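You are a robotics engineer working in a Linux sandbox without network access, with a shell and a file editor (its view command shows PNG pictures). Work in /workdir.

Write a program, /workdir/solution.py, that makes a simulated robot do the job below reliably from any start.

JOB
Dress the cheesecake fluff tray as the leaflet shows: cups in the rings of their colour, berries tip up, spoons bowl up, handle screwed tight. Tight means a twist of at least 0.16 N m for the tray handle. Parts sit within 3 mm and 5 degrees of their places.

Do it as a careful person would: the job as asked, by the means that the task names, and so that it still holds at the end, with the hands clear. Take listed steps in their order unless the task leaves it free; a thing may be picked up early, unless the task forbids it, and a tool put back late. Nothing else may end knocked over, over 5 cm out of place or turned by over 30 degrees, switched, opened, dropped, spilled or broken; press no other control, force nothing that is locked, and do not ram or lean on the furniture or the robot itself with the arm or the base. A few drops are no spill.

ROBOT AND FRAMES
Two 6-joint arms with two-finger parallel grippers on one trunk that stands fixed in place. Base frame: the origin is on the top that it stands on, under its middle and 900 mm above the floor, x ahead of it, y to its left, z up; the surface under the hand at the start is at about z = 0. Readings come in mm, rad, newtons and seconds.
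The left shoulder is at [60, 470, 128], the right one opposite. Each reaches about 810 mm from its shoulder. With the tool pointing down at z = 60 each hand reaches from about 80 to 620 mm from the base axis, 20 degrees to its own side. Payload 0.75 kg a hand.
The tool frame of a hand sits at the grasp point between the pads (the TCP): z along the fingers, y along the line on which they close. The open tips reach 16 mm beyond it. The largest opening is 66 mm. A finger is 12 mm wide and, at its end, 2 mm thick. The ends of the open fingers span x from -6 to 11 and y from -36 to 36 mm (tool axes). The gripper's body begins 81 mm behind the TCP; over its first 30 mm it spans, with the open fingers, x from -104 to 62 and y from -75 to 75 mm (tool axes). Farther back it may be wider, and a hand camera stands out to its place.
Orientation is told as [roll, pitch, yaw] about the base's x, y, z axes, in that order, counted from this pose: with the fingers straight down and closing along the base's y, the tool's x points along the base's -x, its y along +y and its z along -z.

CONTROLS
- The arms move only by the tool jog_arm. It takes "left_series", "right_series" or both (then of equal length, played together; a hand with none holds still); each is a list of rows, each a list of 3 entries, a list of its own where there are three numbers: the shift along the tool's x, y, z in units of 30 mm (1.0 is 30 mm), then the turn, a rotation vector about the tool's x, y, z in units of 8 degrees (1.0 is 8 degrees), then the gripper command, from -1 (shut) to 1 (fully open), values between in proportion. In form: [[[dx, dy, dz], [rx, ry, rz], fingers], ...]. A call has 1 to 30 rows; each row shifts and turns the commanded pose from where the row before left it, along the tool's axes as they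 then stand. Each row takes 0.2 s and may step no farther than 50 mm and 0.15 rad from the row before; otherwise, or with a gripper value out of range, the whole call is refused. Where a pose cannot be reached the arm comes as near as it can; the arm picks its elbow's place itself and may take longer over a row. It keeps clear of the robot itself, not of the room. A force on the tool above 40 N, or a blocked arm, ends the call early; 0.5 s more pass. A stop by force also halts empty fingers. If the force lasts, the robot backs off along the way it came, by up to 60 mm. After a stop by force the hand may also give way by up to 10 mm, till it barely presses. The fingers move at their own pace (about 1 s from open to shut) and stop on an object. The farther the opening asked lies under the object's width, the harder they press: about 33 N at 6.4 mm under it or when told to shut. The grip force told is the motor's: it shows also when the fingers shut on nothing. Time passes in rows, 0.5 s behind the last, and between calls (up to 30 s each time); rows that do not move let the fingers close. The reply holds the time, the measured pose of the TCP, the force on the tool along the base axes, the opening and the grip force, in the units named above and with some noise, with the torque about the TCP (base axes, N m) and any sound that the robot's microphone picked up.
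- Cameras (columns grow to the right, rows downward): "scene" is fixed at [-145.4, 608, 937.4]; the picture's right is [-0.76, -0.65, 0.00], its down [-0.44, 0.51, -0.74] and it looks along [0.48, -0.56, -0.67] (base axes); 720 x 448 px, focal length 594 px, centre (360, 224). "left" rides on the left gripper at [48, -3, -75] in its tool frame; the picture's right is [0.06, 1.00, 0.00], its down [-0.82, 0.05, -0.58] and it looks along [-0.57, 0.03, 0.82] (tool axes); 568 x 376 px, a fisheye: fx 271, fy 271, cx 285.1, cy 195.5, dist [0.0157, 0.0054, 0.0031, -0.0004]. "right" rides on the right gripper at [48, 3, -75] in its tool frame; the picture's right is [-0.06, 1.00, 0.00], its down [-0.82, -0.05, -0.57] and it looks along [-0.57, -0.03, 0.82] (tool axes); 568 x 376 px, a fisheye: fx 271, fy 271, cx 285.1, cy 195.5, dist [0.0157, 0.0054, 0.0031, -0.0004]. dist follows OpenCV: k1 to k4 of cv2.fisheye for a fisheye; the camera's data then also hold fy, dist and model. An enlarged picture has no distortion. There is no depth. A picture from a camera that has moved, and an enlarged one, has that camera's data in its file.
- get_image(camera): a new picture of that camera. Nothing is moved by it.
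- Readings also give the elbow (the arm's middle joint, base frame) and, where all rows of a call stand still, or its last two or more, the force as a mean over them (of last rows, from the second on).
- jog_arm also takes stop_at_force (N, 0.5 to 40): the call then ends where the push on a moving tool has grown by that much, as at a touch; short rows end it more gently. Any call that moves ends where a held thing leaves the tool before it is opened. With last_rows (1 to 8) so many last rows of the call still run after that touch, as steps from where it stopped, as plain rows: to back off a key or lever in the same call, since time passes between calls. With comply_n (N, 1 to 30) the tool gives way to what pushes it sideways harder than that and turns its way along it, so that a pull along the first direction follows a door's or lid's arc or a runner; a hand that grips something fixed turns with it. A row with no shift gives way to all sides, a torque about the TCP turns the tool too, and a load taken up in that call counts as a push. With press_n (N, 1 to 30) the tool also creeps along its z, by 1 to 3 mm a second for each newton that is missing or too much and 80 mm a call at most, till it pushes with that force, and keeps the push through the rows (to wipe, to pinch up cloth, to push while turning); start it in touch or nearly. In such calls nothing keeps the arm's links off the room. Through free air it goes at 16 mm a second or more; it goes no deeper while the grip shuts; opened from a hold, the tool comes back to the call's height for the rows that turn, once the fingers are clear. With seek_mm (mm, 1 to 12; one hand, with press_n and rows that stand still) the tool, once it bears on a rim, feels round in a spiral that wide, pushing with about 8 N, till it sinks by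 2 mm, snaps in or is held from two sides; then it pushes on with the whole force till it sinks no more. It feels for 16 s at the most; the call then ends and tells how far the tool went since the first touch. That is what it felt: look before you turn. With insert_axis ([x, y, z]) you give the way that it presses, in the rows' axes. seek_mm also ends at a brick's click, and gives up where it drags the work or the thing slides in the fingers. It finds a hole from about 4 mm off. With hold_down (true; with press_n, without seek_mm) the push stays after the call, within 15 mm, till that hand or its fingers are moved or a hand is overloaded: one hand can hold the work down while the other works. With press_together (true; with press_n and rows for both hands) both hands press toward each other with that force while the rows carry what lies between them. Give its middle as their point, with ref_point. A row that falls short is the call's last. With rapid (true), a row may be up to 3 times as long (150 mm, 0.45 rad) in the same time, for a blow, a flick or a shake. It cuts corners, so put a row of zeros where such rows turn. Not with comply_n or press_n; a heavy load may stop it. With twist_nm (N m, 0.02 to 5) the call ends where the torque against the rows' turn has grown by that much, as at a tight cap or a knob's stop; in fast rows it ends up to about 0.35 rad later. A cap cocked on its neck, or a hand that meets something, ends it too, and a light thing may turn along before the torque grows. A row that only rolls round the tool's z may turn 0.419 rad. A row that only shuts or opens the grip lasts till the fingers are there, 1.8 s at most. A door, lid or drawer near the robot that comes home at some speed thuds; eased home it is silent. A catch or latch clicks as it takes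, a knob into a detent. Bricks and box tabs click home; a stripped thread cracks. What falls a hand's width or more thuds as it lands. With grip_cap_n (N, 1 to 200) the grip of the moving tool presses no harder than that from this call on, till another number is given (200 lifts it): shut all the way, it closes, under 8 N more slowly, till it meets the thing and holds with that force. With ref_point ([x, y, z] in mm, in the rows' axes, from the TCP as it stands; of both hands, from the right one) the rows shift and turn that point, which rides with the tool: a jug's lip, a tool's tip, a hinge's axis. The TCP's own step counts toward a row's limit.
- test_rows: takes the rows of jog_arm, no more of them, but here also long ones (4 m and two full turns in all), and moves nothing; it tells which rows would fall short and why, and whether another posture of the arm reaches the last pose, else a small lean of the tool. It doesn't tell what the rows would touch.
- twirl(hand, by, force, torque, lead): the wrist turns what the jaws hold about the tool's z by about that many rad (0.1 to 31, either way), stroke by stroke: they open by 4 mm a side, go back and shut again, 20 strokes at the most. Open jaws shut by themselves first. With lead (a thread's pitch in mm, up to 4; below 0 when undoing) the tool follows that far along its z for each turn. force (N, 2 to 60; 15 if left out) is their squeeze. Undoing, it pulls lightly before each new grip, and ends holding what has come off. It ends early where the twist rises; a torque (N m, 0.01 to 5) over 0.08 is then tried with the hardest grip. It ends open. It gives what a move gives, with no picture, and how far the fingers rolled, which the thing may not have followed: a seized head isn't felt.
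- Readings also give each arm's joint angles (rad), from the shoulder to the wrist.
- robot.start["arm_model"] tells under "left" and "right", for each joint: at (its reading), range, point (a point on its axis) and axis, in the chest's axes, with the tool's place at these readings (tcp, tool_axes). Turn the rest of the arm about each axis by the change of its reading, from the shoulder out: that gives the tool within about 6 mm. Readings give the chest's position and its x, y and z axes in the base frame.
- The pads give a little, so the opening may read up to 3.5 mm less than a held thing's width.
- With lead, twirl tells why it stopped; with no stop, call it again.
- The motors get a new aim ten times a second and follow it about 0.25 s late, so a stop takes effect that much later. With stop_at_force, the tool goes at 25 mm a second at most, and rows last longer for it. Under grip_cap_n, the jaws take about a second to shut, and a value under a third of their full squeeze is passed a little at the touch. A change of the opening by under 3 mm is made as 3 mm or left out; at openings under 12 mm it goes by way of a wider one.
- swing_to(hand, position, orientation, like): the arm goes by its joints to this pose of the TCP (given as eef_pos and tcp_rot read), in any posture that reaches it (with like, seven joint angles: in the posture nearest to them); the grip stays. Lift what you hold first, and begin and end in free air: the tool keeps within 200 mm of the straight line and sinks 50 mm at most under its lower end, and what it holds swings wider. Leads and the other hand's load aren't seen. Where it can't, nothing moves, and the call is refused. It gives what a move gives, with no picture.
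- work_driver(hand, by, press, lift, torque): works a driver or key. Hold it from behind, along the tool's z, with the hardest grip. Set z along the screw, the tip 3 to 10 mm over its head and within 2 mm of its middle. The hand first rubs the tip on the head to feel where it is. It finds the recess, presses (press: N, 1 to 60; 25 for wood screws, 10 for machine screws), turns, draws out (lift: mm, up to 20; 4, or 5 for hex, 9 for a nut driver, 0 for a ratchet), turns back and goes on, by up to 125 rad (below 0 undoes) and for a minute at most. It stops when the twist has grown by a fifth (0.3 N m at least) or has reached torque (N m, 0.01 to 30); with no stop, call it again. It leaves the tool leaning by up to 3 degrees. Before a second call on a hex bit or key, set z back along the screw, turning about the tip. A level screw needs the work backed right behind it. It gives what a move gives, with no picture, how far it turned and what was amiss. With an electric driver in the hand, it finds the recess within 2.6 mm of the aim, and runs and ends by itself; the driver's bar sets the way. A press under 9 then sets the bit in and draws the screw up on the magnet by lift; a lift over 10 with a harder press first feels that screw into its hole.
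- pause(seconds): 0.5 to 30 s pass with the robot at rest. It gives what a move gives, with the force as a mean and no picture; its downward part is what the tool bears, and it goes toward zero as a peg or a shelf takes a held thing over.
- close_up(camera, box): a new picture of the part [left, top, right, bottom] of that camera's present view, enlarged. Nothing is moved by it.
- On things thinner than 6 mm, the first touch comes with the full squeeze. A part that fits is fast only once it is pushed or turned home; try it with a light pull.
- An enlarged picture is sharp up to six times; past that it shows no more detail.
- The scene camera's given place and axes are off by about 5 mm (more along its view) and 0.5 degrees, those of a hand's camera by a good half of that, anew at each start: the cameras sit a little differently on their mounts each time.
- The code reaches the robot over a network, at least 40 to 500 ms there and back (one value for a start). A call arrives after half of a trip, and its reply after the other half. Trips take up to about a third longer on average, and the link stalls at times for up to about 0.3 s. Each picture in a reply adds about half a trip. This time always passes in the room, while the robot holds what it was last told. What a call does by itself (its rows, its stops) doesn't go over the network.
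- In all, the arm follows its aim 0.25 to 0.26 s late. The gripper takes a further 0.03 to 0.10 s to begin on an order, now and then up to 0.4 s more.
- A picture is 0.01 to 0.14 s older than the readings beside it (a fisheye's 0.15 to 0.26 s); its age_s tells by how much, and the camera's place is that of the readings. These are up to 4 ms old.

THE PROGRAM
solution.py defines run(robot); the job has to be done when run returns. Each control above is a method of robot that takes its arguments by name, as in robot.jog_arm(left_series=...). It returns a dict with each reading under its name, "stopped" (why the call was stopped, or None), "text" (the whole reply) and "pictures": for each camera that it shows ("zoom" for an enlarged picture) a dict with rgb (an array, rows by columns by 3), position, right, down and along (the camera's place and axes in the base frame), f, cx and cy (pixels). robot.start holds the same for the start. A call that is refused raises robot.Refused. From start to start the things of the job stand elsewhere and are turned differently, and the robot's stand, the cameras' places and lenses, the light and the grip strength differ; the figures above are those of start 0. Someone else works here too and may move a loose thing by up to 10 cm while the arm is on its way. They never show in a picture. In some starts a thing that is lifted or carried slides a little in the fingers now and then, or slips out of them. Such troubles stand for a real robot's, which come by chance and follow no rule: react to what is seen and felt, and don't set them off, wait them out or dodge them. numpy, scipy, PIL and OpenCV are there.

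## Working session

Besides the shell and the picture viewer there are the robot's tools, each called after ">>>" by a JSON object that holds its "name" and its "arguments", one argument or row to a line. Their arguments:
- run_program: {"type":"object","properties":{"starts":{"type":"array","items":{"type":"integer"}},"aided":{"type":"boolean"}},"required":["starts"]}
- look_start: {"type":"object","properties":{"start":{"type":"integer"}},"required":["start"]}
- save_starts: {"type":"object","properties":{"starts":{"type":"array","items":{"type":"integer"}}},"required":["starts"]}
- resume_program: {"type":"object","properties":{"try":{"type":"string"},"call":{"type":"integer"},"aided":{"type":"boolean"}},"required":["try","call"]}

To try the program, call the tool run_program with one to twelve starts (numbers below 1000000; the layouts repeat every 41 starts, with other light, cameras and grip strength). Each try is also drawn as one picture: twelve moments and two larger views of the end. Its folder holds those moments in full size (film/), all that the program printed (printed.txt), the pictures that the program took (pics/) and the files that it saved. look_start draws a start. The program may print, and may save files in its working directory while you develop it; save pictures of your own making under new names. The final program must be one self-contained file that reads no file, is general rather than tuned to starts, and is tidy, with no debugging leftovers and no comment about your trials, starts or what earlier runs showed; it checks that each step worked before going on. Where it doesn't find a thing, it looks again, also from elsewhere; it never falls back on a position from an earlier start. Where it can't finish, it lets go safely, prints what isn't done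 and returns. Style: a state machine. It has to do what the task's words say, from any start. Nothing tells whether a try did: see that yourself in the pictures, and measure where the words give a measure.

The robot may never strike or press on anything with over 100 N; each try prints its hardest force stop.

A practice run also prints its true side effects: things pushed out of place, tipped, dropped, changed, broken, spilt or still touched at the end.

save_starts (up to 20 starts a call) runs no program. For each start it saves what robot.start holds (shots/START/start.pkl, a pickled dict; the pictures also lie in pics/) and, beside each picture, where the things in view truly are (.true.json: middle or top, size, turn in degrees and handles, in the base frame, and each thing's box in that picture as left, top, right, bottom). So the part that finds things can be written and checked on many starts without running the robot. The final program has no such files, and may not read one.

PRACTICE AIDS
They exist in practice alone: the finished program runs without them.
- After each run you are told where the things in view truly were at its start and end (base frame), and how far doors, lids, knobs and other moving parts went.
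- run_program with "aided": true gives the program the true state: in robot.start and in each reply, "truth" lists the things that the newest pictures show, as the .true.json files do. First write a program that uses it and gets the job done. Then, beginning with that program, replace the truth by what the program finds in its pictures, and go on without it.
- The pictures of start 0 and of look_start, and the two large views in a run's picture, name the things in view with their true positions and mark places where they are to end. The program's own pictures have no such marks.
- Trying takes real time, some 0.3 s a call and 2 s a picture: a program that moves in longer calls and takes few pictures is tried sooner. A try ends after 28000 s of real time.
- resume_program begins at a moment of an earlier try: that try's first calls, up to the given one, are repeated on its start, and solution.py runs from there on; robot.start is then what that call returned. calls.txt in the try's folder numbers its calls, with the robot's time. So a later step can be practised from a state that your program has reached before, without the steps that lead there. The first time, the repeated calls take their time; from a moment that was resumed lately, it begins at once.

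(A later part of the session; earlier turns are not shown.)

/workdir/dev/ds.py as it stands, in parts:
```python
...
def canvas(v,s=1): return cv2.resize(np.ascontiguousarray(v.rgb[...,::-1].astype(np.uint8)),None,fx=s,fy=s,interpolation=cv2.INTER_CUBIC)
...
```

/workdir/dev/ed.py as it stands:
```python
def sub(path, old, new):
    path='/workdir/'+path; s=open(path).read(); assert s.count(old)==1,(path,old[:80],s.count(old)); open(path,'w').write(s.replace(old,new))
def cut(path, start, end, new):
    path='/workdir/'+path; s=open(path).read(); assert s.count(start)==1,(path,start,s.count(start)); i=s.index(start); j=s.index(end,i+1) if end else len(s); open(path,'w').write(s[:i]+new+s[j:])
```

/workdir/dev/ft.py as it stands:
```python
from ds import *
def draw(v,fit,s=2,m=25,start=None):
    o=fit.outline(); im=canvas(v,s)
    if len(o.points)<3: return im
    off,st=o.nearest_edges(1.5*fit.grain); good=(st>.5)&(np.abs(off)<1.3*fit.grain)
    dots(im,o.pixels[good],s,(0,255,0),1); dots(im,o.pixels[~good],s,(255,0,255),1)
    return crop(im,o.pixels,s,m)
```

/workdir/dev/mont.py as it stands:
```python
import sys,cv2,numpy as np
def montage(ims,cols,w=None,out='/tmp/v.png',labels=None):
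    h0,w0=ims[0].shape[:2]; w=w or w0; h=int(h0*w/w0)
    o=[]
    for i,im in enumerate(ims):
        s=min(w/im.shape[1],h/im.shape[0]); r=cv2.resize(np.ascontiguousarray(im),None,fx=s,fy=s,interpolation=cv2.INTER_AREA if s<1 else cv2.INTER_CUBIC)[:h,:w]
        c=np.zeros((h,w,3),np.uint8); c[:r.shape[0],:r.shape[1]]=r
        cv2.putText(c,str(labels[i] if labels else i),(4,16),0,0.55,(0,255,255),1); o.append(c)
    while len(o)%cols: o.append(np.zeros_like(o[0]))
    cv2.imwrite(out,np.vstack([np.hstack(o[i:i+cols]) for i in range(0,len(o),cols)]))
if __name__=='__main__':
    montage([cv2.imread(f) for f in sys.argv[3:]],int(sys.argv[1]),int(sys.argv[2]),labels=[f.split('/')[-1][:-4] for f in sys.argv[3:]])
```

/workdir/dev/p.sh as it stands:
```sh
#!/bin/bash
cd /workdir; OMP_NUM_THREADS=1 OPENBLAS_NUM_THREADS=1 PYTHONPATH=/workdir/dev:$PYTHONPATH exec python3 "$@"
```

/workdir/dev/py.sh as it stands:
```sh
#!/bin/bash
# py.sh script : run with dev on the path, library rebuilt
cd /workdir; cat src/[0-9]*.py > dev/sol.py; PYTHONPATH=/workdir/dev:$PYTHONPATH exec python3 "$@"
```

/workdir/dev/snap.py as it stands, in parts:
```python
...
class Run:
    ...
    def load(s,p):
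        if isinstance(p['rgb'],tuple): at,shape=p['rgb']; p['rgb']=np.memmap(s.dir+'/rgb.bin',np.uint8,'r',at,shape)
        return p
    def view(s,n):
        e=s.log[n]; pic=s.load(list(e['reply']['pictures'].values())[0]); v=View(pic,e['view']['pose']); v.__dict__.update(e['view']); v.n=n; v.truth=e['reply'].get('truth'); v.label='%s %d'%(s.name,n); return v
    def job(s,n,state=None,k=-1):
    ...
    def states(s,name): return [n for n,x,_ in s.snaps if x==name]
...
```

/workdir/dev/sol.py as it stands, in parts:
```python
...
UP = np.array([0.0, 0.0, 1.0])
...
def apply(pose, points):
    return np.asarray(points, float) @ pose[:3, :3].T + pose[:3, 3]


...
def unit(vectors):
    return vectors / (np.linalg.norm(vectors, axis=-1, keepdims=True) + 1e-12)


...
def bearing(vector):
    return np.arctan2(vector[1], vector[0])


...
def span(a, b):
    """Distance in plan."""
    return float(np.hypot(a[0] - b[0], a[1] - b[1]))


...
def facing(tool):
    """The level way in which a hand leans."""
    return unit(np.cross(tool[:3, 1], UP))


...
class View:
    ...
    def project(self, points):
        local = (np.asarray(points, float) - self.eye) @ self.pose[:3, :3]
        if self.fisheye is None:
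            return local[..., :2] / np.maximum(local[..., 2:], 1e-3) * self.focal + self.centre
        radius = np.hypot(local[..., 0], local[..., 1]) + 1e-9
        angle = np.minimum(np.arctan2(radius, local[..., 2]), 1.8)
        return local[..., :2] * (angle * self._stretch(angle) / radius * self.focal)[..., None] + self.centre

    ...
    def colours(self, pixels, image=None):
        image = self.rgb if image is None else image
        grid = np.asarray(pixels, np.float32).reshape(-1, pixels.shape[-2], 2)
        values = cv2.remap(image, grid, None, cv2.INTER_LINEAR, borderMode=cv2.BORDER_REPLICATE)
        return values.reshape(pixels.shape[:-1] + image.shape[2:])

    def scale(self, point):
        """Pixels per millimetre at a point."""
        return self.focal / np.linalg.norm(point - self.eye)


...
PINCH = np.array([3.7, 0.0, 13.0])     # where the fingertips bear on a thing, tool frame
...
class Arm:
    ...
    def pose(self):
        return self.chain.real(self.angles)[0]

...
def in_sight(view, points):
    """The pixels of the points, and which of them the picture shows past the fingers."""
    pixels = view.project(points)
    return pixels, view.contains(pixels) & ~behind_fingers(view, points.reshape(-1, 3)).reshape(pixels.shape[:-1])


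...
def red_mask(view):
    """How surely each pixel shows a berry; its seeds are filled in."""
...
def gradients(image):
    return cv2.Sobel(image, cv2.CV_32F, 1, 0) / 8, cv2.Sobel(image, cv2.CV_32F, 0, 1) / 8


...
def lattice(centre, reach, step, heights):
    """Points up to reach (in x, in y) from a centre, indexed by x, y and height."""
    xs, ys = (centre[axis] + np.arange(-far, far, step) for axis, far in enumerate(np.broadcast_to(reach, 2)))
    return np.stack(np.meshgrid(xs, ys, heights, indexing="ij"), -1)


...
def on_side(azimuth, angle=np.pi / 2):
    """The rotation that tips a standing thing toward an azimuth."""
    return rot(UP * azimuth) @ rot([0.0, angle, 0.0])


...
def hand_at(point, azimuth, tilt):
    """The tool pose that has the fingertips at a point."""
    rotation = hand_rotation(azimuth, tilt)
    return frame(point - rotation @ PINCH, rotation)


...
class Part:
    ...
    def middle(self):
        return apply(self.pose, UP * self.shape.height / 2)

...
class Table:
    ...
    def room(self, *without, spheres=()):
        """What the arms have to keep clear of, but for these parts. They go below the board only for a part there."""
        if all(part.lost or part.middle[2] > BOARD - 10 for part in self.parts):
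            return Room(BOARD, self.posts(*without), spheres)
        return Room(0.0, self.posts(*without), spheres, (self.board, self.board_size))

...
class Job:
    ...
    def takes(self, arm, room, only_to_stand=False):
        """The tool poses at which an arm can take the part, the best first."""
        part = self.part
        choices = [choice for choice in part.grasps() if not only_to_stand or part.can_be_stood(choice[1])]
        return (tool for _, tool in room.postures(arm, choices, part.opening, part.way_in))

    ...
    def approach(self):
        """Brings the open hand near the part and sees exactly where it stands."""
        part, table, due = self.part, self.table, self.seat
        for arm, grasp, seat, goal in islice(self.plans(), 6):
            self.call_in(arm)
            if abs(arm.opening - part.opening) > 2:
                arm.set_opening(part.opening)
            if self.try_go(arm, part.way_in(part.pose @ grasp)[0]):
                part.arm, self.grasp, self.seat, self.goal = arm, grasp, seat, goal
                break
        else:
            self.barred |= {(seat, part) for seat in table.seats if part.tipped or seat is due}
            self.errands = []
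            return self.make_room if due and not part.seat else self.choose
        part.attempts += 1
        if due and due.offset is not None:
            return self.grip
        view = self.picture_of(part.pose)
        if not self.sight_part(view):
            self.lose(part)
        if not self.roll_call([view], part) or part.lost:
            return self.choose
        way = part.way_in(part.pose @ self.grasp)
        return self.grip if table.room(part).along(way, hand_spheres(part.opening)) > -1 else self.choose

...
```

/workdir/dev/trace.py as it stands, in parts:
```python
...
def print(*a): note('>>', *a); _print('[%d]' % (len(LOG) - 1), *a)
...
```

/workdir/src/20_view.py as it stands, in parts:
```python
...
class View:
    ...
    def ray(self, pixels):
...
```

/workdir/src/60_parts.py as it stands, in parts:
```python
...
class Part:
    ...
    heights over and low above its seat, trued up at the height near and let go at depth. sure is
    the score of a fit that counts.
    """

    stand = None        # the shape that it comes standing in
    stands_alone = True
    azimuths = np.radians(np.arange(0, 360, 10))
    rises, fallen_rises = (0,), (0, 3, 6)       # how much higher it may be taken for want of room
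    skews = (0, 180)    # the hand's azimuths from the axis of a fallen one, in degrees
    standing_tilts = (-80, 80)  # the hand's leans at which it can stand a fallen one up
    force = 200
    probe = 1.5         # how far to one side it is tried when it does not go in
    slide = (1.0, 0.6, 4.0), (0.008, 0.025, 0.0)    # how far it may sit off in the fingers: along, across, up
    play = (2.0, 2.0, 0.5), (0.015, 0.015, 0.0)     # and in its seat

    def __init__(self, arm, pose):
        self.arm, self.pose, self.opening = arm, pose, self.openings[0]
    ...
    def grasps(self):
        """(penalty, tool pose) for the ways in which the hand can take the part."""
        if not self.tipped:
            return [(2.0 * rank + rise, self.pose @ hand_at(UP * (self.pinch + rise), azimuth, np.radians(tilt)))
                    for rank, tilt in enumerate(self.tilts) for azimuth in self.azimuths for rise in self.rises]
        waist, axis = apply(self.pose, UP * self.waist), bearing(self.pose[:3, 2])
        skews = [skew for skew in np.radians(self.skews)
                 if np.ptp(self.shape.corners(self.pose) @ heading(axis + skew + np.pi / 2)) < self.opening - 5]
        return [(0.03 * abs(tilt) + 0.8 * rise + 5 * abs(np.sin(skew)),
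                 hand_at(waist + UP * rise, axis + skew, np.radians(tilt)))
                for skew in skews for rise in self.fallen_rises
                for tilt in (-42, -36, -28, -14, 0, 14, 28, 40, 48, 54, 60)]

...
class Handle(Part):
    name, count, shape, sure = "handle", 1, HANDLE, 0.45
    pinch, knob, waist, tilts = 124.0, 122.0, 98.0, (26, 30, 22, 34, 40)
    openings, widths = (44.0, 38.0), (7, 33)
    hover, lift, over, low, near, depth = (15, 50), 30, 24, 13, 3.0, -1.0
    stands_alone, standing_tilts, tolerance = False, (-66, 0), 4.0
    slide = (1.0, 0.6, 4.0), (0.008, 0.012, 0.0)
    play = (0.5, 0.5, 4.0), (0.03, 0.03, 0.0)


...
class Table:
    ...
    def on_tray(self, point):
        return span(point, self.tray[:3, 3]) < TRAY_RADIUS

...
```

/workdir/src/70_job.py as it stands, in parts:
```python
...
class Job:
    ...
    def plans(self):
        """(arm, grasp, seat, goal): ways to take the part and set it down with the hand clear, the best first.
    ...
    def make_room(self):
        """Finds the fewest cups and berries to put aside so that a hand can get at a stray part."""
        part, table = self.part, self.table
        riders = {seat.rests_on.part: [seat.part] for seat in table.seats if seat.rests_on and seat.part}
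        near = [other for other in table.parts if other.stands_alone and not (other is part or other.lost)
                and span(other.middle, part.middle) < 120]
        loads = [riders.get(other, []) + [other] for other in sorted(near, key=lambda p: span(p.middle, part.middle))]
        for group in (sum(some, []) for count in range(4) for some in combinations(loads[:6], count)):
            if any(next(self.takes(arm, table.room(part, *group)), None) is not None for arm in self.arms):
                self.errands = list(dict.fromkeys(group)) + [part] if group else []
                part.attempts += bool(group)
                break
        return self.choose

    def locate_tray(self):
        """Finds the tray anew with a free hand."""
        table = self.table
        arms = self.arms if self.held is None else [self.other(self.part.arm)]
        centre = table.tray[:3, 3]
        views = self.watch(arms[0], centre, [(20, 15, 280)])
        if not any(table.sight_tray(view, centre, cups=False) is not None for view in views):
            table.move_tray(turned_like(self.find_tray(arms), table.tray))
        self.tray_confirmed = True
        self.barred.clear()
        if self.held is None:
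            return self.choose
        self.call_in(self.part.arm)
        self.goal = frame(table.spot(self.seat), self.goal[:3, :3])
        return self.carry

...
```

View /tmp/v2.png

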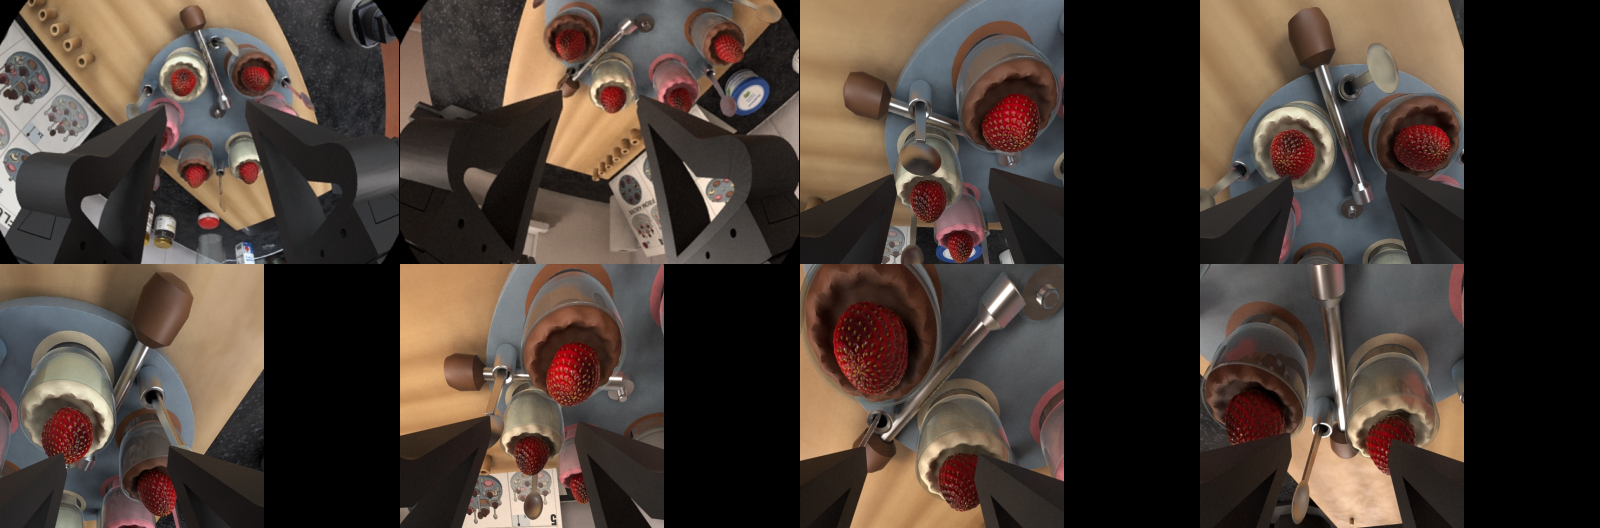

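```bash
cd /workdir; grep ">>\|examine\|errands\| plan" runs/025_start15/notes.txt | cut -c1-135 | sed 's/array//' | head -64
```

```text
83 >> The cup is not where it should be.
95    examine [355.9 269.5  96.7] 0 -> (False, ([356.2, 269.9,  97.3]), 0, -143)
145 >> In carry: the left arm was stopped in row 6 (left hand): the held thing left the tool; the commanded pose is now the measured on
169    examine [423.8 173.1  96.7] 0 -> (False, ([423.6, 174.1,  97.3]), 0, -139)
285 >> In lower: the spoon does not go into its seat.
323 >> In lower: the spoon does not go into its seat.
327 >> In carry: TEST drop at [425.9  -8.3 125.4].
367 >> In lower: the spoon does not go into its seat.
529 >> In carry: TEST drop at [358.4 -91.3 211.6].
556 >> The spoon sits 4.9 mm off.
556 >> The berry sits 2.2 mm off.
584    examine [365.1 -82.9 121. ] 5 -> (False, ([363. , -84.8, 117.5]), 120, -135)
596    errands []
620    errands []
647    errands []
672 >> The spoon sits 5.0 mm off.
672 >> The berry sits 2.3 mm off.
689    errands []
714 >> The spoon sits 5.3 mm off.
727 >> In carry: TEST drop at [297.4 -47.8 187. ].
754 >> The spoon sits 4.9 mm off.
754 >> The berry sits 1.9 mm off.
775    examine [ 480.3 -190.4   76.1] 84 -> False
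781    examine [ 476.1 -222.5   77.1] 84 -> False
801    examine [ 528.2 -222.1   14.6] 88 -> False
807    examine [ 478.4 -155.5   77.6] 89 -> False
813    examine [ 529.8 -199.6   14.3] 91 -> False
839    examine [ 482.6 -244.3   79.5] 88 -> False
845    examine [ 400.4 -398.3   78.5] 95 -> False
851    examine [ 444.1 -425.7   14.5] 97 -> False
863    examine [ 228.1 -423.4   15.3] 98 -> False
864 >> In search: the right arm was short of its aim.
877    examine [292.8 464.7  15.4] 84 -> False
883    examine [293.1 479.1  16. ] 85 -> False
889    examine [278.9 106.1  78.8] 93 -> False
899    examine [218.3 380.   79.6] 100 -> False
905    examine [293.7 473.   15.6] 92 -> False
911    examine [236.4 404.8  15.5] 97 -> False
936    examine [415.2  47.  151.6] 97 -> False
942    examine [ 480.  -188.5   76.7] 85 -> False
948    examine [ 529.7 -211.    13.8] 93 -> False
962    errands []
987 >> The spoon sits 5.2 mm off.
988 >> Not done: spoon, berry, handle, tightening the handle.
1030 >> wall 2874 cpu 401 {'start': (1, 0), 'jog_arm': (604, 1614), 'get_image': (200, 286), 'close_up': (226, 322)}
```

```bash
cd /workdir; cat > /tmp/t.py <<'EOF'
from snap import *
r=Run('025_start15'); n=r.states('make_room')[0]; j=r.job(n,'make_room'); p=j.part; t=j.table
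print(n,p.name,p.middle,p.opening,p.tipped,t.tray[:3,3])
near=[o for o in t.parts if o is not p and span(o.middle,p.middle)<60]; print([(o.name,o.middle.round()) for o in near])
cups=[o for o in near if o.name!='spoon']
for lab,g in (('cups',cups),('all',near)):
    for arm in j.arms: print(lab,arm.side,len(list(islice(j.takes(arm,t.room(p,*g)),20))))
N=[k for k,e in enumerate(r.log) if 570<k<=584 and 'view' in e]
montage([canvas(r.view(n),1.0) for n in N],6,w=280,labels=['']*len(N))
EOF
bash dev/py.sh /tmp/t.py
```

```text
596 berry [363.  -84.8 117.5] 34.0 True [320.9  -9.1  82. ]
[('cup', array([391., -49., 106.])), ('cup', array([321., -89., 106.])), ('spoon', array([372., -97., 134.]))]
cups right 0
cups left 0
all right 20
all left 0
```

View /tmp/v.png

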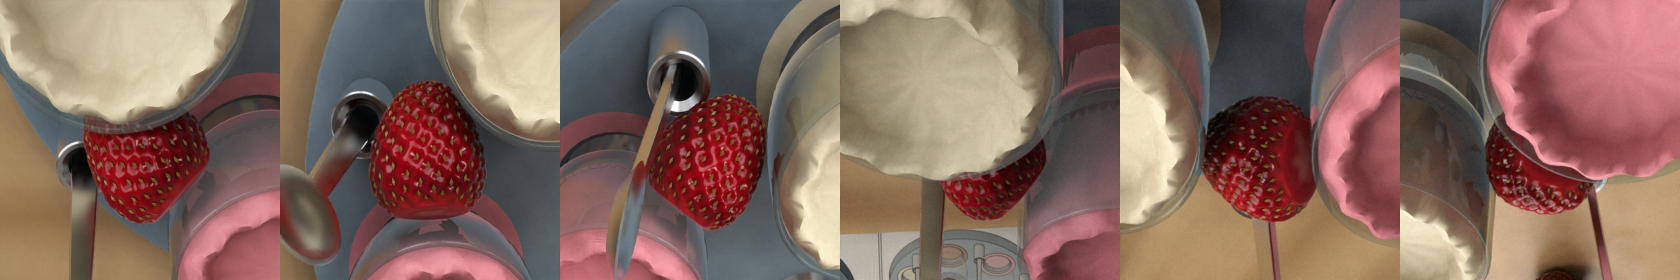

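```bash
cd /workdir; cat > /tmp/e1.py <<'EOF'
from ed import *
cut('src/70_job.py','''        for group in (sum(some, []) for count in range(4)''','''    def locate_tray(self):''','''        groups = [sum(some, []) for count in range(4) for some in combinations(loads[:6], count)]
        for group, part.opening, arm in product(groups, part.openings, self.arms):
            if next(self.takes(arm, table.room(part, *group)), None) is not None:
                break
        else:
            group = sum(loads[:2], []) * table.on_tray(part.middle)
        self.errands = list(dict.fromkeys(group)) + [part] if group else []
        part.attempts += bool(group)
        return self.choose

''')
sub('src/70_job.py','''that a hand can get at a stray part."""''','''that a hand can get at a stray part; else the nearest."""''')
sub('src/70_job.py','''Finds the fewest cups and berries to put aside so''','''Finds the fewest cups and berries to put aside so''')
sub('src/60_parts.py','''        waist, axis = apply(self.pose, UP * self.waist), bearing(self.pose[:3, 2])
        skews = [skew''','''        axis = bearing(self.pose[:3, 2])
        skews = [skew''')
sub('src/60_parts.py','''        return [(0.03 * abs(tilt) + 0.8 * rise + 5 * abs(np.sin(skew)),
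                 hand_at(waist + UP * rise, axis + skew, np.radians(tilt)))
                for skew in skews for rise in self.fallen_rises
''','''        return [(0.03 * abs(tilt) + 0.8 * rise + 5 * abs(np.sin(skew)) + 0.25 * abs(slide),
                 hand_at(apply(self.pose, UP * (self.waist + slide)) + UP * rise, axis + skew, np.radians(tilt)))
                for slide in self.fallen_slides for skew in skews for rise in self.fallen_rises
''')
sub('src/60_parts.py','''    skews = (0, 180) ''','''    fallen_slides = (0,)                        # and how far from its waist
    skews = (0, 180) ''')
sub('src/60_parts.py','''    stands_alone, standing_tilts, tolerance = False, (-66, 0), 4.0
''','''    stands_alone, standing_tilts, fallen_slides, tolerance = False, (-66, 0), (0, 27, -30, -60), 4.0
''')
EOF
bash dev/p.sh /tmp/e1.py; cat > /tmp/t.py <<'EOF'
from snap import *
for name in('025_start15','025_start17','025_start18'):
    r=Run(name) if name!='025_start18' or os.path.exists('runs/025_start18/log.pkl') else None
    if r is None: continue
    n=r.states('make_room')[0]; j=r.job(n,'make_room'); p=j.part; t0=time.time()
    j.seat=[s for s in j.table.seats if s.kind is type(p) and not s.done][0]
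    for arm,grasp,seat,goal in islice(j.plans(),3):
        t=p.pose@grasp; g=goal@grasp
        print('  plan',arm.side,apply(grasp,PINCH).round(),seat,'tilt %d az %d -> tilt %d az %d' % tuple(np.degrees(x) for q in (t, g) for x in (np.arctan2(q[:3, 2] @ facing(q), -q[2, 2]), bearing(facing(q)))))
    j.make_room(); print(name,p.name,[(e.name,e.middle.round()) for e in j.errands],'%.1f'%(time.time()-t0))
EOF
bash dev/py.sh /tmp/t.py; grep -h "ends\|stroke " runs/025_start7/notes.txt | grep -v "^[0-9]* stroke" | cut -c1-170 | sed -n '1,4p;19,40p'
```

```text
025_start15 berry [('cup', array([321., -89., 106.])), ('berry', array([363., -85., 117.]))] 0.8
  plan right [  0.  -0. 125.] handle tilt 47 az 76 -> tilt -45 az 166
  plan right [  0.  -0. 125.] handle tilt 39 az 76 -> tilt -53 az 166
  plan right [  0.  -0. 125.] handle tilt 27 az 76 -> tilt -65 az 166
025_start17 handle [] 0.5
1009    ends [330.8  42.8 212.3] [-0.1 -0.   0.2] left miss [-0.4 -0.3  0.1]
1012    stroke 1 False miss [ 0.8 -0.7 -0.5] []
1018    ends [330.9  42.7 212. ] [-0.2 -0.1  0.2] left miss [-0.8 -0.3  1.5]
1021    stroke 2 False miss [-0.1 -1.  -0.2] []
1076    ends [331.   42.1 209.1] [-0.3 -0.1  0.1] left miss [-0.5  0.1  0.5]
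1079    stroke 10 False miss [-0.9 -1.7 -1.9] []
1085    ends [331.1  42.1 208.6] [-0.6 -0.2  0. ] left miss [-0.5 -0.4 -1. ]
1088    stroke 11 False miss [-0.4 -1.3 -1.8] []
1094    ends [331.2  41.8 208.7] [-0.3 -0.2  0. ] left miss [-1.  -0.5 -1.8]
1100    stroke 12 True miss [-13.1   9.2  45.8] [0.15, 0.26, 0.29]
```

```bash
cd /workdir; for d in runs/025_start{2,7,14,20,21}; do echo $d; grep -h "  stroke 1[2-9]\|  stroke 2[0-9]" $d/notes.txt | cut -c1-170; grep "ends" $d/notes.txt | sed -n '1p;$p' | cut -c1-90; done; grep -h "EPILOGUE" -A1 runs/025_*/notes.txt | grep lie | awk '{print $(NF-3),$(NF-2)}' | tr '\n' ' '; echo; grep "judge be" runs/025_start14/notes.txt | tail -6 | cut -c1-140;  grep ">>" runs/025_start14/notes.txt | cut -c1-100; grep -n "lie\|examine" runs/025_start14/notes.txt | cut -c1-130 | tail -12
```

```text
runs/025_start2
runs/025_start7
1100    stroke 12 True miss [-13.1   9.2  45.8] [0.15, 0.26, 0.29]
1009    ends [330.8  42.8 212.3] [-0.1 -0.   0.2] left miss [-0.4 -0.3  0.1]
1094    ends [331.2  41.8 208.7] [-0.3 -0.2  0. ] left miss [-1.  -0.5 -1.8]
runs/025_start14
900    stroke 12 True miss [  0.8 -13.3  47.8] [0.22, 0.42]
811    ends [326.7  -8.9 211.8] [1.1 0.  0.1] right miss [-0.7  0.1 -0.9]
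895    ends [324.3 -10.8 207.9] [ 1.1  0.2 -0. ] right miss [ 0.4  0.7 -0.8]
runs/025_start20
1408    stroke 12 True miss [ -6.2 -16.3  51.6] [0.1, 0.21, 0.24, 0.4]
1314    ends [327.1  -9.5 212.1] [ 1.7 -0.8 -0.9] right miss [-0.1 -0.4  1.1]
1401    ends [326.3 -10.4 208.7] [ 2.2 -0.9 -1. ] right miss [-0.5 -1.7 -1.8]
runs/025_start21
1176    stroke 12 True miss [-14.    7.8  49.8] [0.25, 0.31]
1094    ends [324.7  38.9 211.5] [ 0.2 -0.8  1.4] left miss [-0.5 -0.6 -0.4]
1171    ends [324.6  39.9 207.9] [-0.3 -0.4  1. ] left miss [-0.2 -0.4 -0.5]
0@0 r1.65 0@0 r2.01 0@0 r1.29 0@0 r1.51 0@0 r2.05 0@0 r1.27 0@0 r1.64 0@0 r1.59 0@0 r1.20 0@0 r1.49 0@0 r1.25 0@0 r2.00 0@0 r0.76 0@0 r1.81 0@0 r2.46 0@0 r1.30 0@0 r1.92 0@0 r2.33 0@0 r1.25 
925    judge be [396.  30.] 0.90 [ 0.4  0.4 -0. ] 0.1 true None
925    judge be [327.  70.] 0.88 [-0.8 -0.8  0. ] 0.0 true None
925    judge be [258.  31.] 0.84 [0.1 0.7 0.2] 0.0 true None
925    judge be [257. -49.] 0.84 [-0.9  0.2  0.3] 0.1 true (251.0, -55.0, 146.0, 99)
925    judge be [327. -89.] 0.88 [ 0.6 -0.4 -0.1] 0.1 true (323.0, -92.0, 150.0, 0)
925    judge be [395. -49.] 0.91 [ 0.3 -0.6  0. ] 0.1 true (391.0, -52.0, 150.0, 0)
230 >> The spoon sits 5.2 mm off.
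278 >> In lower: the spoon does not go into its seat.
329 >> The spoon sits 3.4 mm off.
516 >> In carry: TEST drop at [ 347.5 -332.6  125.9].
610 >> In carry: the right arm was stopped in row 4 (right hand): the held thing left the tool; the 
705 >> The berry sits 2.0 mm off.
705 >> The berry sits 3.2 mm off.
705 >> The berry sits 3.3 mm off.
926 >> The tray is dressed.
968 >> wall 2511 cpu 205 {'start': (1, 0), 'jog_arm': (627, 1666), 'get_image': (177, 259), 'close_u
577:705    lie [256.7 -45.6 147.3] 0@0 r0.75 c0.65 n93
582:707    believed [397.9  30.  148.4] true None
592:726    believed [397.   30.6 148.9] true None
594:727    believed [256.6  30.2 150. ] true None
604:737    believed [258.   30.7 148.9] true None
606:738    believed [257.7 -47.9 149.3] true ([254.0, -50.0, 146.0], -173.0, 99)
616:750    believed [257.2 -49.3 149. ] true ([254.0, -53.0, 146.0], -172.0, 99)
648:781    believed [ 221.  -352.8  134.1] true None
664:802    believed [327.  -9. 162.] true None
770:939    lie [394.   29.6 145.9] 0@0 r1.65 c0.48 n216
772:953    lie [323.7  67.7 146.7] 0@0 r2.01 c0.40 n216
774:967    lie [256.2  30.  146.5] 0@0 r1.29 c0.73 n216
```

```bash
cd /workdir; awk '$1>=585 && $1<=752' runs/025_start14/notes.txt | grep -v "roll\|  fit\|judge cu\|judge sp\|cpu\|^[0-9]* \(carry\|lower\|touch_down\|release\|check\|grip\|glance\)" | cut -c1-140 | head -70
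```

```text
586    width 25.2 6.1 tilt 23.95
594    miss [ 0.8  0.2  0.7  0.1  0.1 -0.1] [0.9, 0.2, 5.4]
598    judge be [327. -88.] 0.95 [1.2 0.5 0.1] 0.1 true (326.0, -91.0, 150.0, 0)
598    believed [326.6 -88.4 149. ] true ([326.0, -91.0, 150.0], -120.0, 0)
600 approach berry [ 286.1 -537.7   14.8] @1509
602    plan right tilt 0 az 69 -> tilt 0 az 33 [ 280.2 -190.3   78.8] lean 96 None
602    believed [ 281.2 -553.5   13.1] true ([282.0, -556.0, 13.0], -19.0, 96)
609    width 28.0 5.6 tilt 0.39
610 >> In carry: the right arm was stopped in row 4 (right hand): the held thing left the tool; the commanded pose is now the measured one.
610 recover   
612 search  [ 286.7 -538.6   80.5] 
616    lie [ 317.3 -567.2   16.3] 108@-138 r0.52 c0.66 n72
616    lie [ 316.3 -565.9   21.1] 119@-135 r0.60 c0.56 n72
616    lie [ 316.3 -568.    17.2] 119@-135 r0.66 c0.74 n58
616    lie [ 316.3 -565.9   21.2] 119@-135 r0.56 c0.49 n72
616    lie [ 316.3 -565.9   21. ] 119@-135 r0.55 c0.47 n72
616    candidates 0.98(324,-558,27|119)
620    lie [ 318.9 -566.7   12.4] 108@-138 r0.26 c0.18 n72
620    examine [ 314.2 -568.2   19.5] 119 -> (False, array([ 316.8, -568.6,   12.3]), 108, -138)
620    believed [ 316.8 -568.6   12.3] true ([316.0, -570.0, 13.0], 159.0, 116)
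622 approach berry [ 328.2 -558.5   17.3] @1573
624    plan right tilt -11 az 43 -> tilt -13 az 21 [ 381.1 -218.4   81.3] lean 108 None
624    believed [ 317.  -569.    12.2] true ([316.0, -570.0, 13.0], 159.0, 116)
629    width 25.6 5.0 tilt 11.46
630 let_go   
637 search  [ 380.9 -217.5   81.6] 
643    lie [ 367.3 -223.1   76.1] 0@0 r0.76 c0.69 n108
643    lie [324.8 -93.1 128. ] 0@0 r0.00 c0.00 n0
643    candidates 0.84(367,-223,63|2)
649    lie [ 366.7 -223.4   78.2] 0@0 r0.79 c0.65 n108
649    examine [ 367.7 -223.7   79.8] 2 -> (False, array([ 366.7, -223.4,   80. ]), 0, 0)
649    believed [ 366.7 -223.4   80. ] true ([364.0, -224.0, 77.0], 132.0, 116)
651 approach berry [ 366.7 -223.4   64. ] @1653
653    believed [ 368.4 -222.9   80.4] true ([364.0, -224.0, 77.0], 132.0, 116)
658    width 26.4 4.5 tilt 23.82
676    miss [ 0.5  1.   0.8  0.3 -0.8  0. ] [1.1, 1.1, 6.8]
680    judge be [257. -49.] 0.88 [-0.9  5.   0.3] 0.4 true (254.0, -50.0, 146.0, 99)
680    believed [257.2 -48.9 149. ] true ([254.0, -50.0, 146.0], -173.0, 99)
680 inspect   
705 >> The berry sits 2.0 mm off.
705    judge be [397.  31.] 0.87 [ 0.3 -2.   0.1] 0.1 true None
705    judge be [327.  71.] 0.90 [-1.1 -1.1 -0.1] 0.0 true None
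705 >> The berry sits 3.2 mm off.
705    judge be [258.  31.] 0.88 [-3.1 -0.7  0.1] 0.1 true None
705 >> The berry sits 3.3 mm off.
705    judge be [257. -49.] 0.84 [-0.9  3.2  0.1] 0.2 true (254.0, -50.0, 146.0, 99)
705    lie [256.7 -45.6 147.3] 0@0 r0.75 c0.65 n93
705    judge be [327. -89.] 0.90 [ 0.8 -0.6 -0.1] 0.0 true (326.0, -91.0, 150.0, 0)
705    judge be [395. -49.] 0.95 [ 0.8 -0.4  0. ] 0.1 true (395.0, -50.0, 150.0, 0)
705 approach berry [397.3  28.6 133.1] @1787
707    believed [397.9  30.  148.4] true None
712    width 27.2 6.5 tilt 23.88
722    miss [-0.3  0.4 -0.1  0.2  0.5  0.2] [7.3, 14.3, 3.4]
726    judge be [397.  31.] 0.90 [-0.4  1.2  0.1] 0.2 true None
726    believed [397.   30.6 148.9] true None
726 approach berry [254.9  30.  133.1] @1837
727    believed [256.6  30.2 150. ] true None
730    width 26.8 4.7 tilt 23.74
733    miss [ 0.   0.4  0.   0.7 -0.1  0.1] [3.2, 7.8, 6.3]
737    judge be [258.  31.] 0.94 [1.7 1.  0.1] 0.3 true None
737    believed [258.   30.7 148.9] true None
737 approach berry [256.3 -46.2 133.1] @1861
738    believed [257.7 -47.9 149.3] true ([254.0, -50.0, 146.0], -173.0, 99)
743    width 26.4 3.9 tilt 23.95
746    miss [ 0.1  0.6 -0.9  0.1  0.1  0.1] [1.2, 1.2, 6.3]
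750    judge be [257. -49.] 0.88 [-1.   2.6  0.2] 0.4 true (254.0, -53.0, 146.0, 99)
750    believed [257.2 -49.3 149. ] true ([254.0, -53.0, 146.0], -172.0, 99)
750 inspect   
```

```bash
cd /workdir; cat > /tmp/t.py <<'EOF'
from snap import *
r=Run('025_start14')
def cr(n,p,h=24):
    v=r.view(n); c=v.project(np.array(p,float)); s=v.scale(np.array(p,float))*h
    M=np.float32([[100/s,0,100-c[0]*100/s],[0,100/s,100-c[1]*100/s]]); im=cv2.warpAffine(np.uint8(v.rgb),M,(200,200),flags=cv2.INTER_CUBIC)
    d=v.eye-p; cv2.putText(im,'%d s%d'%(n,np.degrees(np.arccos(d[2]/np.linalg.norm(d)))),(3,14),0,.45,(255,255,255)); return im
V=lambda a,b,nm=None:[k for k,e in enumerate(r.log) if a<k<=b and 'view' in e and nm in(None,e['name'])]
row1=[cr(n,[366.7,-223.4,78]) for n in V(643,653)]+[cr(n,apply(r.view(n).hand,PINCH)) for n in V(658,661,'close_up')]+[cr(n,[257,-46,147]) for n in V(678,680,'close_up')]
row2=[cr(n,[257,-46,147]) for n in V(680,705,'get_image')]
row3=[cr(n,[395,-49,147]) for n in V(680,705,'get_image')]
row4=[cr(n,[394,29.6,146]) for n in V(926,939,'close_up')]
rows=[np.hstack((x+[np.zeros((200,200,3),np.uint8)]*6)[:6]) for x in (row1,row2,row3,row4)]
cv2.imwrite('/tmp/v.png',np.vstack(rows)[...,::-1])
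EOF
bash dev/py.sh /tmp/t.py
```

```text
(no output)
```

View /tmp/v.png

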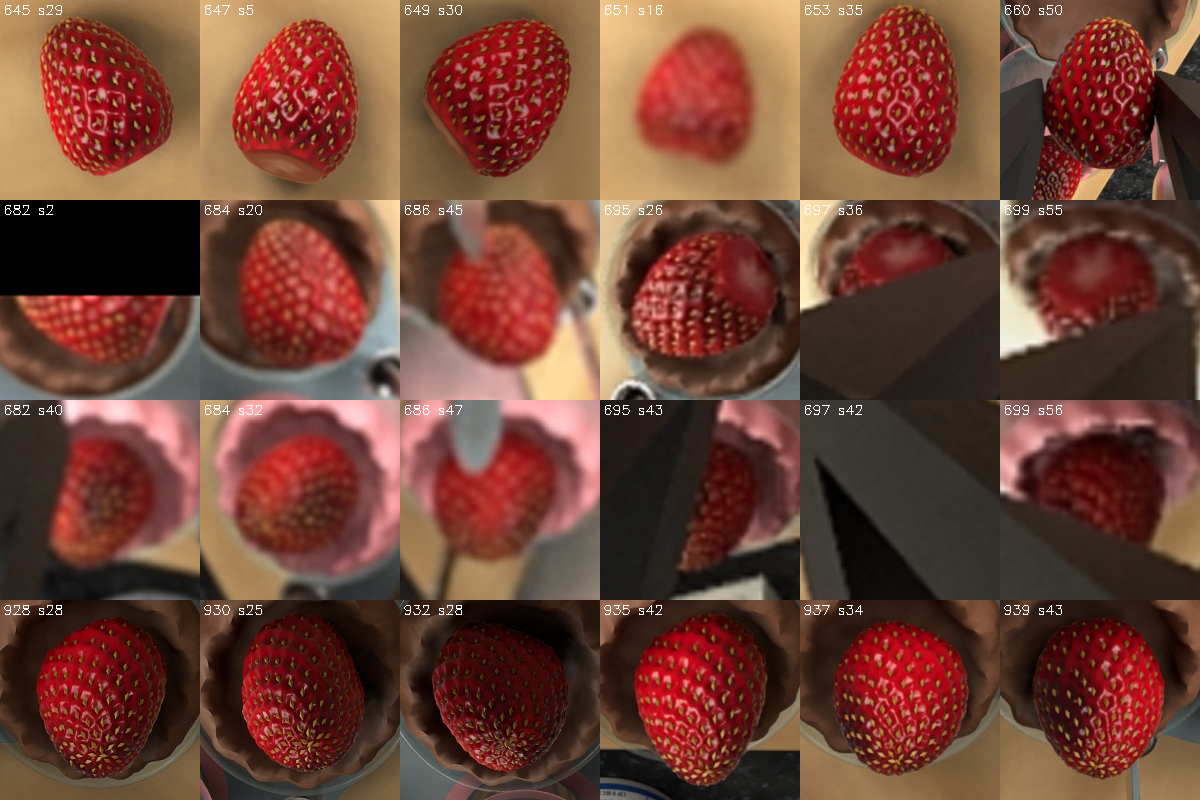

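```bash
cd /workdir; cat > dev/bds.py <<'EOF'
# dataset of berry close-ups: (run, n, state, cropped view, believed/true middle, tilt, yaw)
from snap import *
import glob
out=[]
for d in sorted(glob.glob('runs/02[2-9]*')):
    if not os.path.exists(d+'/log.pkl'): continue
    r=Run(d[5:])
    if r.dir!='/workdir/'+d: r.dir='/workdir/'+d; r.log,r.fits,r.snaps=pickle.load(open(d+'/log.pkl','rb'))
    for n,e in enumerate(r.log):
        if e['name']!='close_up' or 'view' not in e or e['view']['state'] not in('search','check','approach'): continue
        v=r.view(n); T=[t for t in v.truth or [] if t['name'].endswith('berry')]
        if not T: continue
        t=min(T,key=lambda t:np.linalg.norm(v.project(np.array(t['centre']))-v.size/2)); c=np.array(t['centre'])
        if np.linalg.norm(v.project(c)-v.size/2)>0.22*v.size[0] or v.scale(c)<3: continue
        v.rgb=np.uint8(v.rgb); v.truth=None
        out.append(dict(run=d[5:],n=n,state=e['view']['state'],view=v,c=c,tilt=t['tilt'],yaw=t['yaw']))
    del r
keep=[o for i,o in enumerate(out) if o['state']=='search' or o['tilt']>8 or i%3==0]
pickle.dump(keep,open('/tmp/bds.pkl','wb'))
import collections; print(collections.Counter((o['state'],o['tilt']>25) for o in keep)); print(sorted(o['tilt'] for o in keep if o['tilt']>3))
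EOF
bash dev/py.sh dev/bds.py; ls -la /tmp/bds.pkl; sed -n 1,12p dev/bori5.py | cut -c1-200
```

```text
Counter({('search', False): 66, ('search', True): 36, ('check', False): 31, ('approach', False): 29, ('approach', True): 7, ('check', True): 2})
[28, 28, 28, 41, 43, 43, 43, 43, 43, 43, 44, 44, 44, 44, 77, 77, 77, 77, 77, 77, 77, 96, 96, 98, 98, 98, 99, 99, 101, 101, 101, 101, 101, 101, 101, 116, 116, 116, 116, 116, 116, 116, 121, 121, 121]
-rw-r--r-- 1 agent agent 165634613 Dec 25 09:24 /tmp/bds.pkl
from snap import *
import sol
def pics(r,a,b,name=None): return [r.view(n) for n in range(a,b+1) if r.log[n]['name'] in ((name,) if name else ('get_image','close_up'))]
def show(V,pt,o):
    t=time.time(); p=lie_of_berry(V,np.array(pt,float),o); return '%d@%d r%.2f c%.2f n%d %.1fs'%(np.degrees(lean(p)),np.degrees(bearing(p[:3,2])),*sol.DEBUG,time.time()-t)
r=Run('024_start7')
for n0,a,b,c in ((435,442,447,(285,-222,77)),(1117,1132,1145,(405,15,146))):
    print(n0,show(pics(r,a,b),c,r.job(n0,'search').table.solids()))
S=r.states('search')
for n0,c in zip([n for n in S if 570<n<700],[(310,-228),(262,-178),(318,-253),(315,-228),(314,-254)]):
    j=r.job(n0,'search'); end=[x[0] for x in r.snaps if x[0]>n0][0]; print(n0,show(pics(r,n0,end,'close_up'),(*c,77),j.table.solids()))
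r=Run('024_start2'); j=r.job(501,'search'); print(501,show(pics(r,515,527),(318,-35,146),j.table.solids()))
```

```bash
cd /workdir; cat > /tmp/t.py <<'EOF'
from snap import *
D=pickle.load(open('/tmp/bds.pkl','rb')); rng=np.random.default_rng(1)
up=[o for o in D if o['tilt']<8]; dn=[o for o in D if o['tilt']>25]
S=[up[i] for i in rng.choice(len(up),12,False)]+[dn[i] for i in rng.choice(len(dn),12,False)]
tiles=[]
for o in S:
    v=o['view']; p=o['c']; c=v.project(p); s=v.scale(p)*22
    M=np.float32([[70/s,0,70-c[0]*70/s],[0,70/s,70-c[1]*70/s]]); rgb=v.rgb.astype(np.float32)
    y=np.log((rgb[...,1]+8)/(rgb[...,2]+8)); k=v.scale(p)
    y=y-cv2.morphologyEx(cv2.GaussianBlur(y,(0,0),.2*k),cv2.MORPH_OPEN,cv2.getStructuringElement(cv2.MORPH_ELLIPSE,(2*int(1.2*k)+1,)*2))
    y=cv2.GaussianBlur(y,(0,0),1.8*k)
    im=cv2.warpAffine(v.rgb,M,(140,140),flags=cv2.INTER_AREA); y=cv2.warpAffine(y,M,(140,140))
    h=cv2.applyColorMap(np.uint8(np.clip(y*900,0,255)),cv2.COLORMAP_JET)[...,::-1].copy()
    cv2.putText(im,'%d'%o['tilt'],(3,14),0,.45,(255,255,255)); tiles.append(np.vstack([im,h]))
cv2.imwrite('/tmp/v.png',np.vstack([np.hstack(tiles[:12]),np.hstack(tiles[12:])])[...,::-1])
EOF
bash dev/p.sh /tmp/t.py
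```

```text
(no output)
```

View /tmp/v.png

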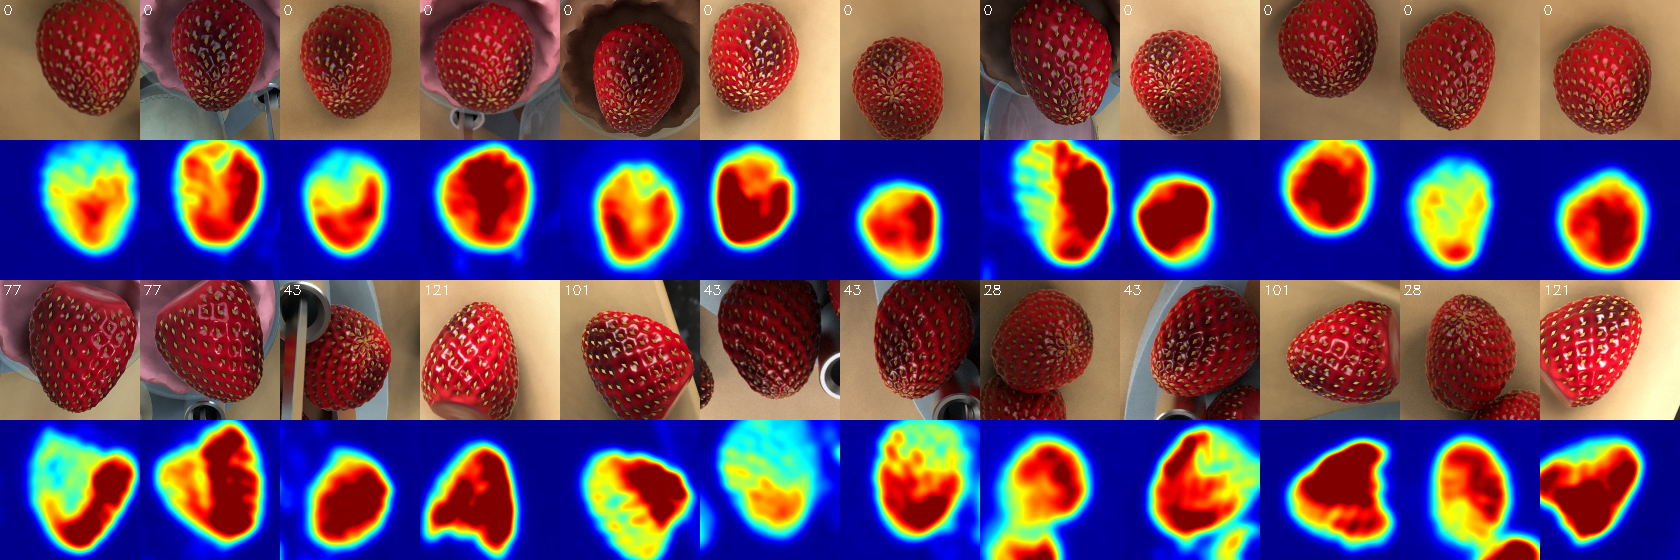

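```bash
cd /workdir; cat > dev/seeds.py <<'EOF'
from snap import *
def seed_lines(view, middle, axes):
    """How well the seeds that a picture shows of a berry point along its meridians, for each of these axes."""
    sight = unit(middle - view.eye)
    side = unit(np.cross(sight, view.pose[:3, 0]))
    basis = np.array([side, np.cross(sight, side)])
    flat = lattice([0, 0], 12.0, 0.15, [0.0])[:, :, 0, :2]
    pixels, shown = in_sight(view, middle + flat @ basis)
    rgb = view.colours(pixels)
    gy, gx = gradients(cv2.GaussianBlur(np.log((rgb[..., 1] + 8) / (rgb[..., 2] + 8)), (0, 0), BL))
    tensor = cv2.GaussianBlur(np.stack([gx ** 2 - gy ** 2, 2 * gx * gy, gx ** 2 + gy ** 2], -1), (0, 0), 6)
    red = cv2.erode(view.colours(pixels, red_mask(view)) * shown, np.ones((19, 19)))
    use = ((red > 0.8) & (np.linalg.norm(flat, axis=-1) < RR))[::8, ::8]
    flat, tensor = flat[::8, ::8][use] / 15, tensor[::8, ::8][use]
    normals = flat @ basis - np.sqrt(1 - np.sum(flat ** 2, 1, keepdims=True)) * sight
    x, y = np.moveaxis(unit((axes[:, None] - (axes @ normals.T)[..., None] * normals) @ basis.T), -1, 0)
    return -np.sum(((x ** 2 - y ** 2) * tensor[:, 0] + 2 * x * y * tensor[:, 1]) / tensor[:, 2], 1), use.sum()
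AX=np.array([on_side(az,an)[:,2] for an in np.radians(np.arange(0,91,6)) for az in np.linspace(0,2*np.pi,1+int(55*np.sin(an)),endpoint=False)])
BL,RR=1.2,11
if __name__=='__main__':
  D=pickle.load(open('/tmp/bds.pkl','rb'))
  for o in D:
    v=o['view']; v.rgb=v.rgb.astype(np.float32); c=o['c']; m=red_mask(v)>.5
    for _ in range(4):
        px=v.project(c); Y,X=np.mgrid[:m.shape[0],:m.shape[1]]; k=m&(np.hypot(X-px[0],Y-px[1])<17*v.scale(c))
        if k.sum()>50: c=v.eye+v.ray(np.array([X[k].mean(),Y[k].mean()]))*np.linalg.norm(c-v.eye)
    o['m']=c
  for BL,RR in ((1.2,11),(0.8,11),(1.8,11),(1.2,9)):
    R=[]
    for o in D:
        s,n=seed_lines(o['view'],o['m'],AX)
        if n<60: continue
        t=min(o['tilt'],180-o['tilt']); R.append((t,np.degrees(np.arccos(AX[s.argmax(),2])),s.max()/n,s[0]/n,o['view'].scale(o['m'])))
    R=np.array(R); u=R[:,0]<8; d=R[:,0]>25; np.set_printoptions(precision=2)
    print(BL,RR,len(R),'up est',np.percentile(R[u,1],[50,90,97,100]),'gap',np.percentile((R[:,2]-R[:,3])[u],[50,90,100]),'peak',np.percentile(R[:,2],[0,10,50]),'\n   fallen err',np.percentile(np.abs(R[d,1]-R[d,0]),[50,90,100]),'gap',np.percentile((R[:,2]-R[:,3])[d],[0,10,50]),'scale',np.percentile(R[:,4],[0,50,100]))
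EOF
bash dev/p.sh dev/seeds.py
```

```text
1.2 11 171 up est [57. 84. 90. 90.] gap [0.12 0.27 0.3 ] peak [0.06 0.11 0.18] 
   fallen err [11.  33.2 41. ] gap [0.12 0.17 0.26] scale [3.73 7.01 8.19]
0.8 11 171 up est [54. 84. 90. 90.] gap [0.12 0.25 0.29] peak [0.06 0.12 0.19] 
   fallen err [13.  34.6 44. ] gap [0.13 0.19 0.27] scale [3.73 7.01 8.19]
1.8 11 171 up est [54. 84. 90. 90.] gap [0.11 0.28 0.33] peak [0.07 0.11 0.17] 
   fallen err [16.  28.6 40. ] gap [0.09 0.15 0.25] scale [3.73 7.01 8.19]
1.2 9 171 up est [42. 84. 90. 90.] gap [0.07 0.17 0.25] peak [0.05 0.09 0.16] 
   fallen err [13.  27.8 46. ] gap [0.08 0.14 0.22] scale [3.73 7.01 8.19]
```

```bash
cd /workdir; cat > /tmp/t.py <<'EOF'
from snap import *
D=pickle.load(open('/tmp/bds.pkl','rb')); rng=np.random.default_rng(1)
up=[o for o in D if o['tilt']<8]; dn=[o for o in D if o['tilt']>25]
S=[up[i] for i in rng.choice(len(up),12,False)][2:7:2]+[dn[i] for i in rng.choice(len(dn),12,False)][3:5]
tiles=[]
for o in S:
    v=o['view']; p=o['c']; c=v.project(p); s=v.scale(p)*19
    M=np.float32([[150/s,0,150-c[0]*150/s],[0,150/s,150-c[1]*150/s]]); im=cv2.warpAffine(v.rgb,M,(300,300),flags=cv2.INTER_CUBIC); rgb=im.astype(np.float32)
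    y=np.log((rgb[...,1]+8)/(rgb[...,2]+8)); tiles.append(np.vstack([im,np.uint8(np.clip(y*250+40,0,255))[...,None].repeat(3,2)]))
cv2.imwrite('/tmp/v.png',np.hstack(tiles)[...,::-1])
EOF
bash dev/p.sh /tmp/t.py
```

```text
(no output)
```

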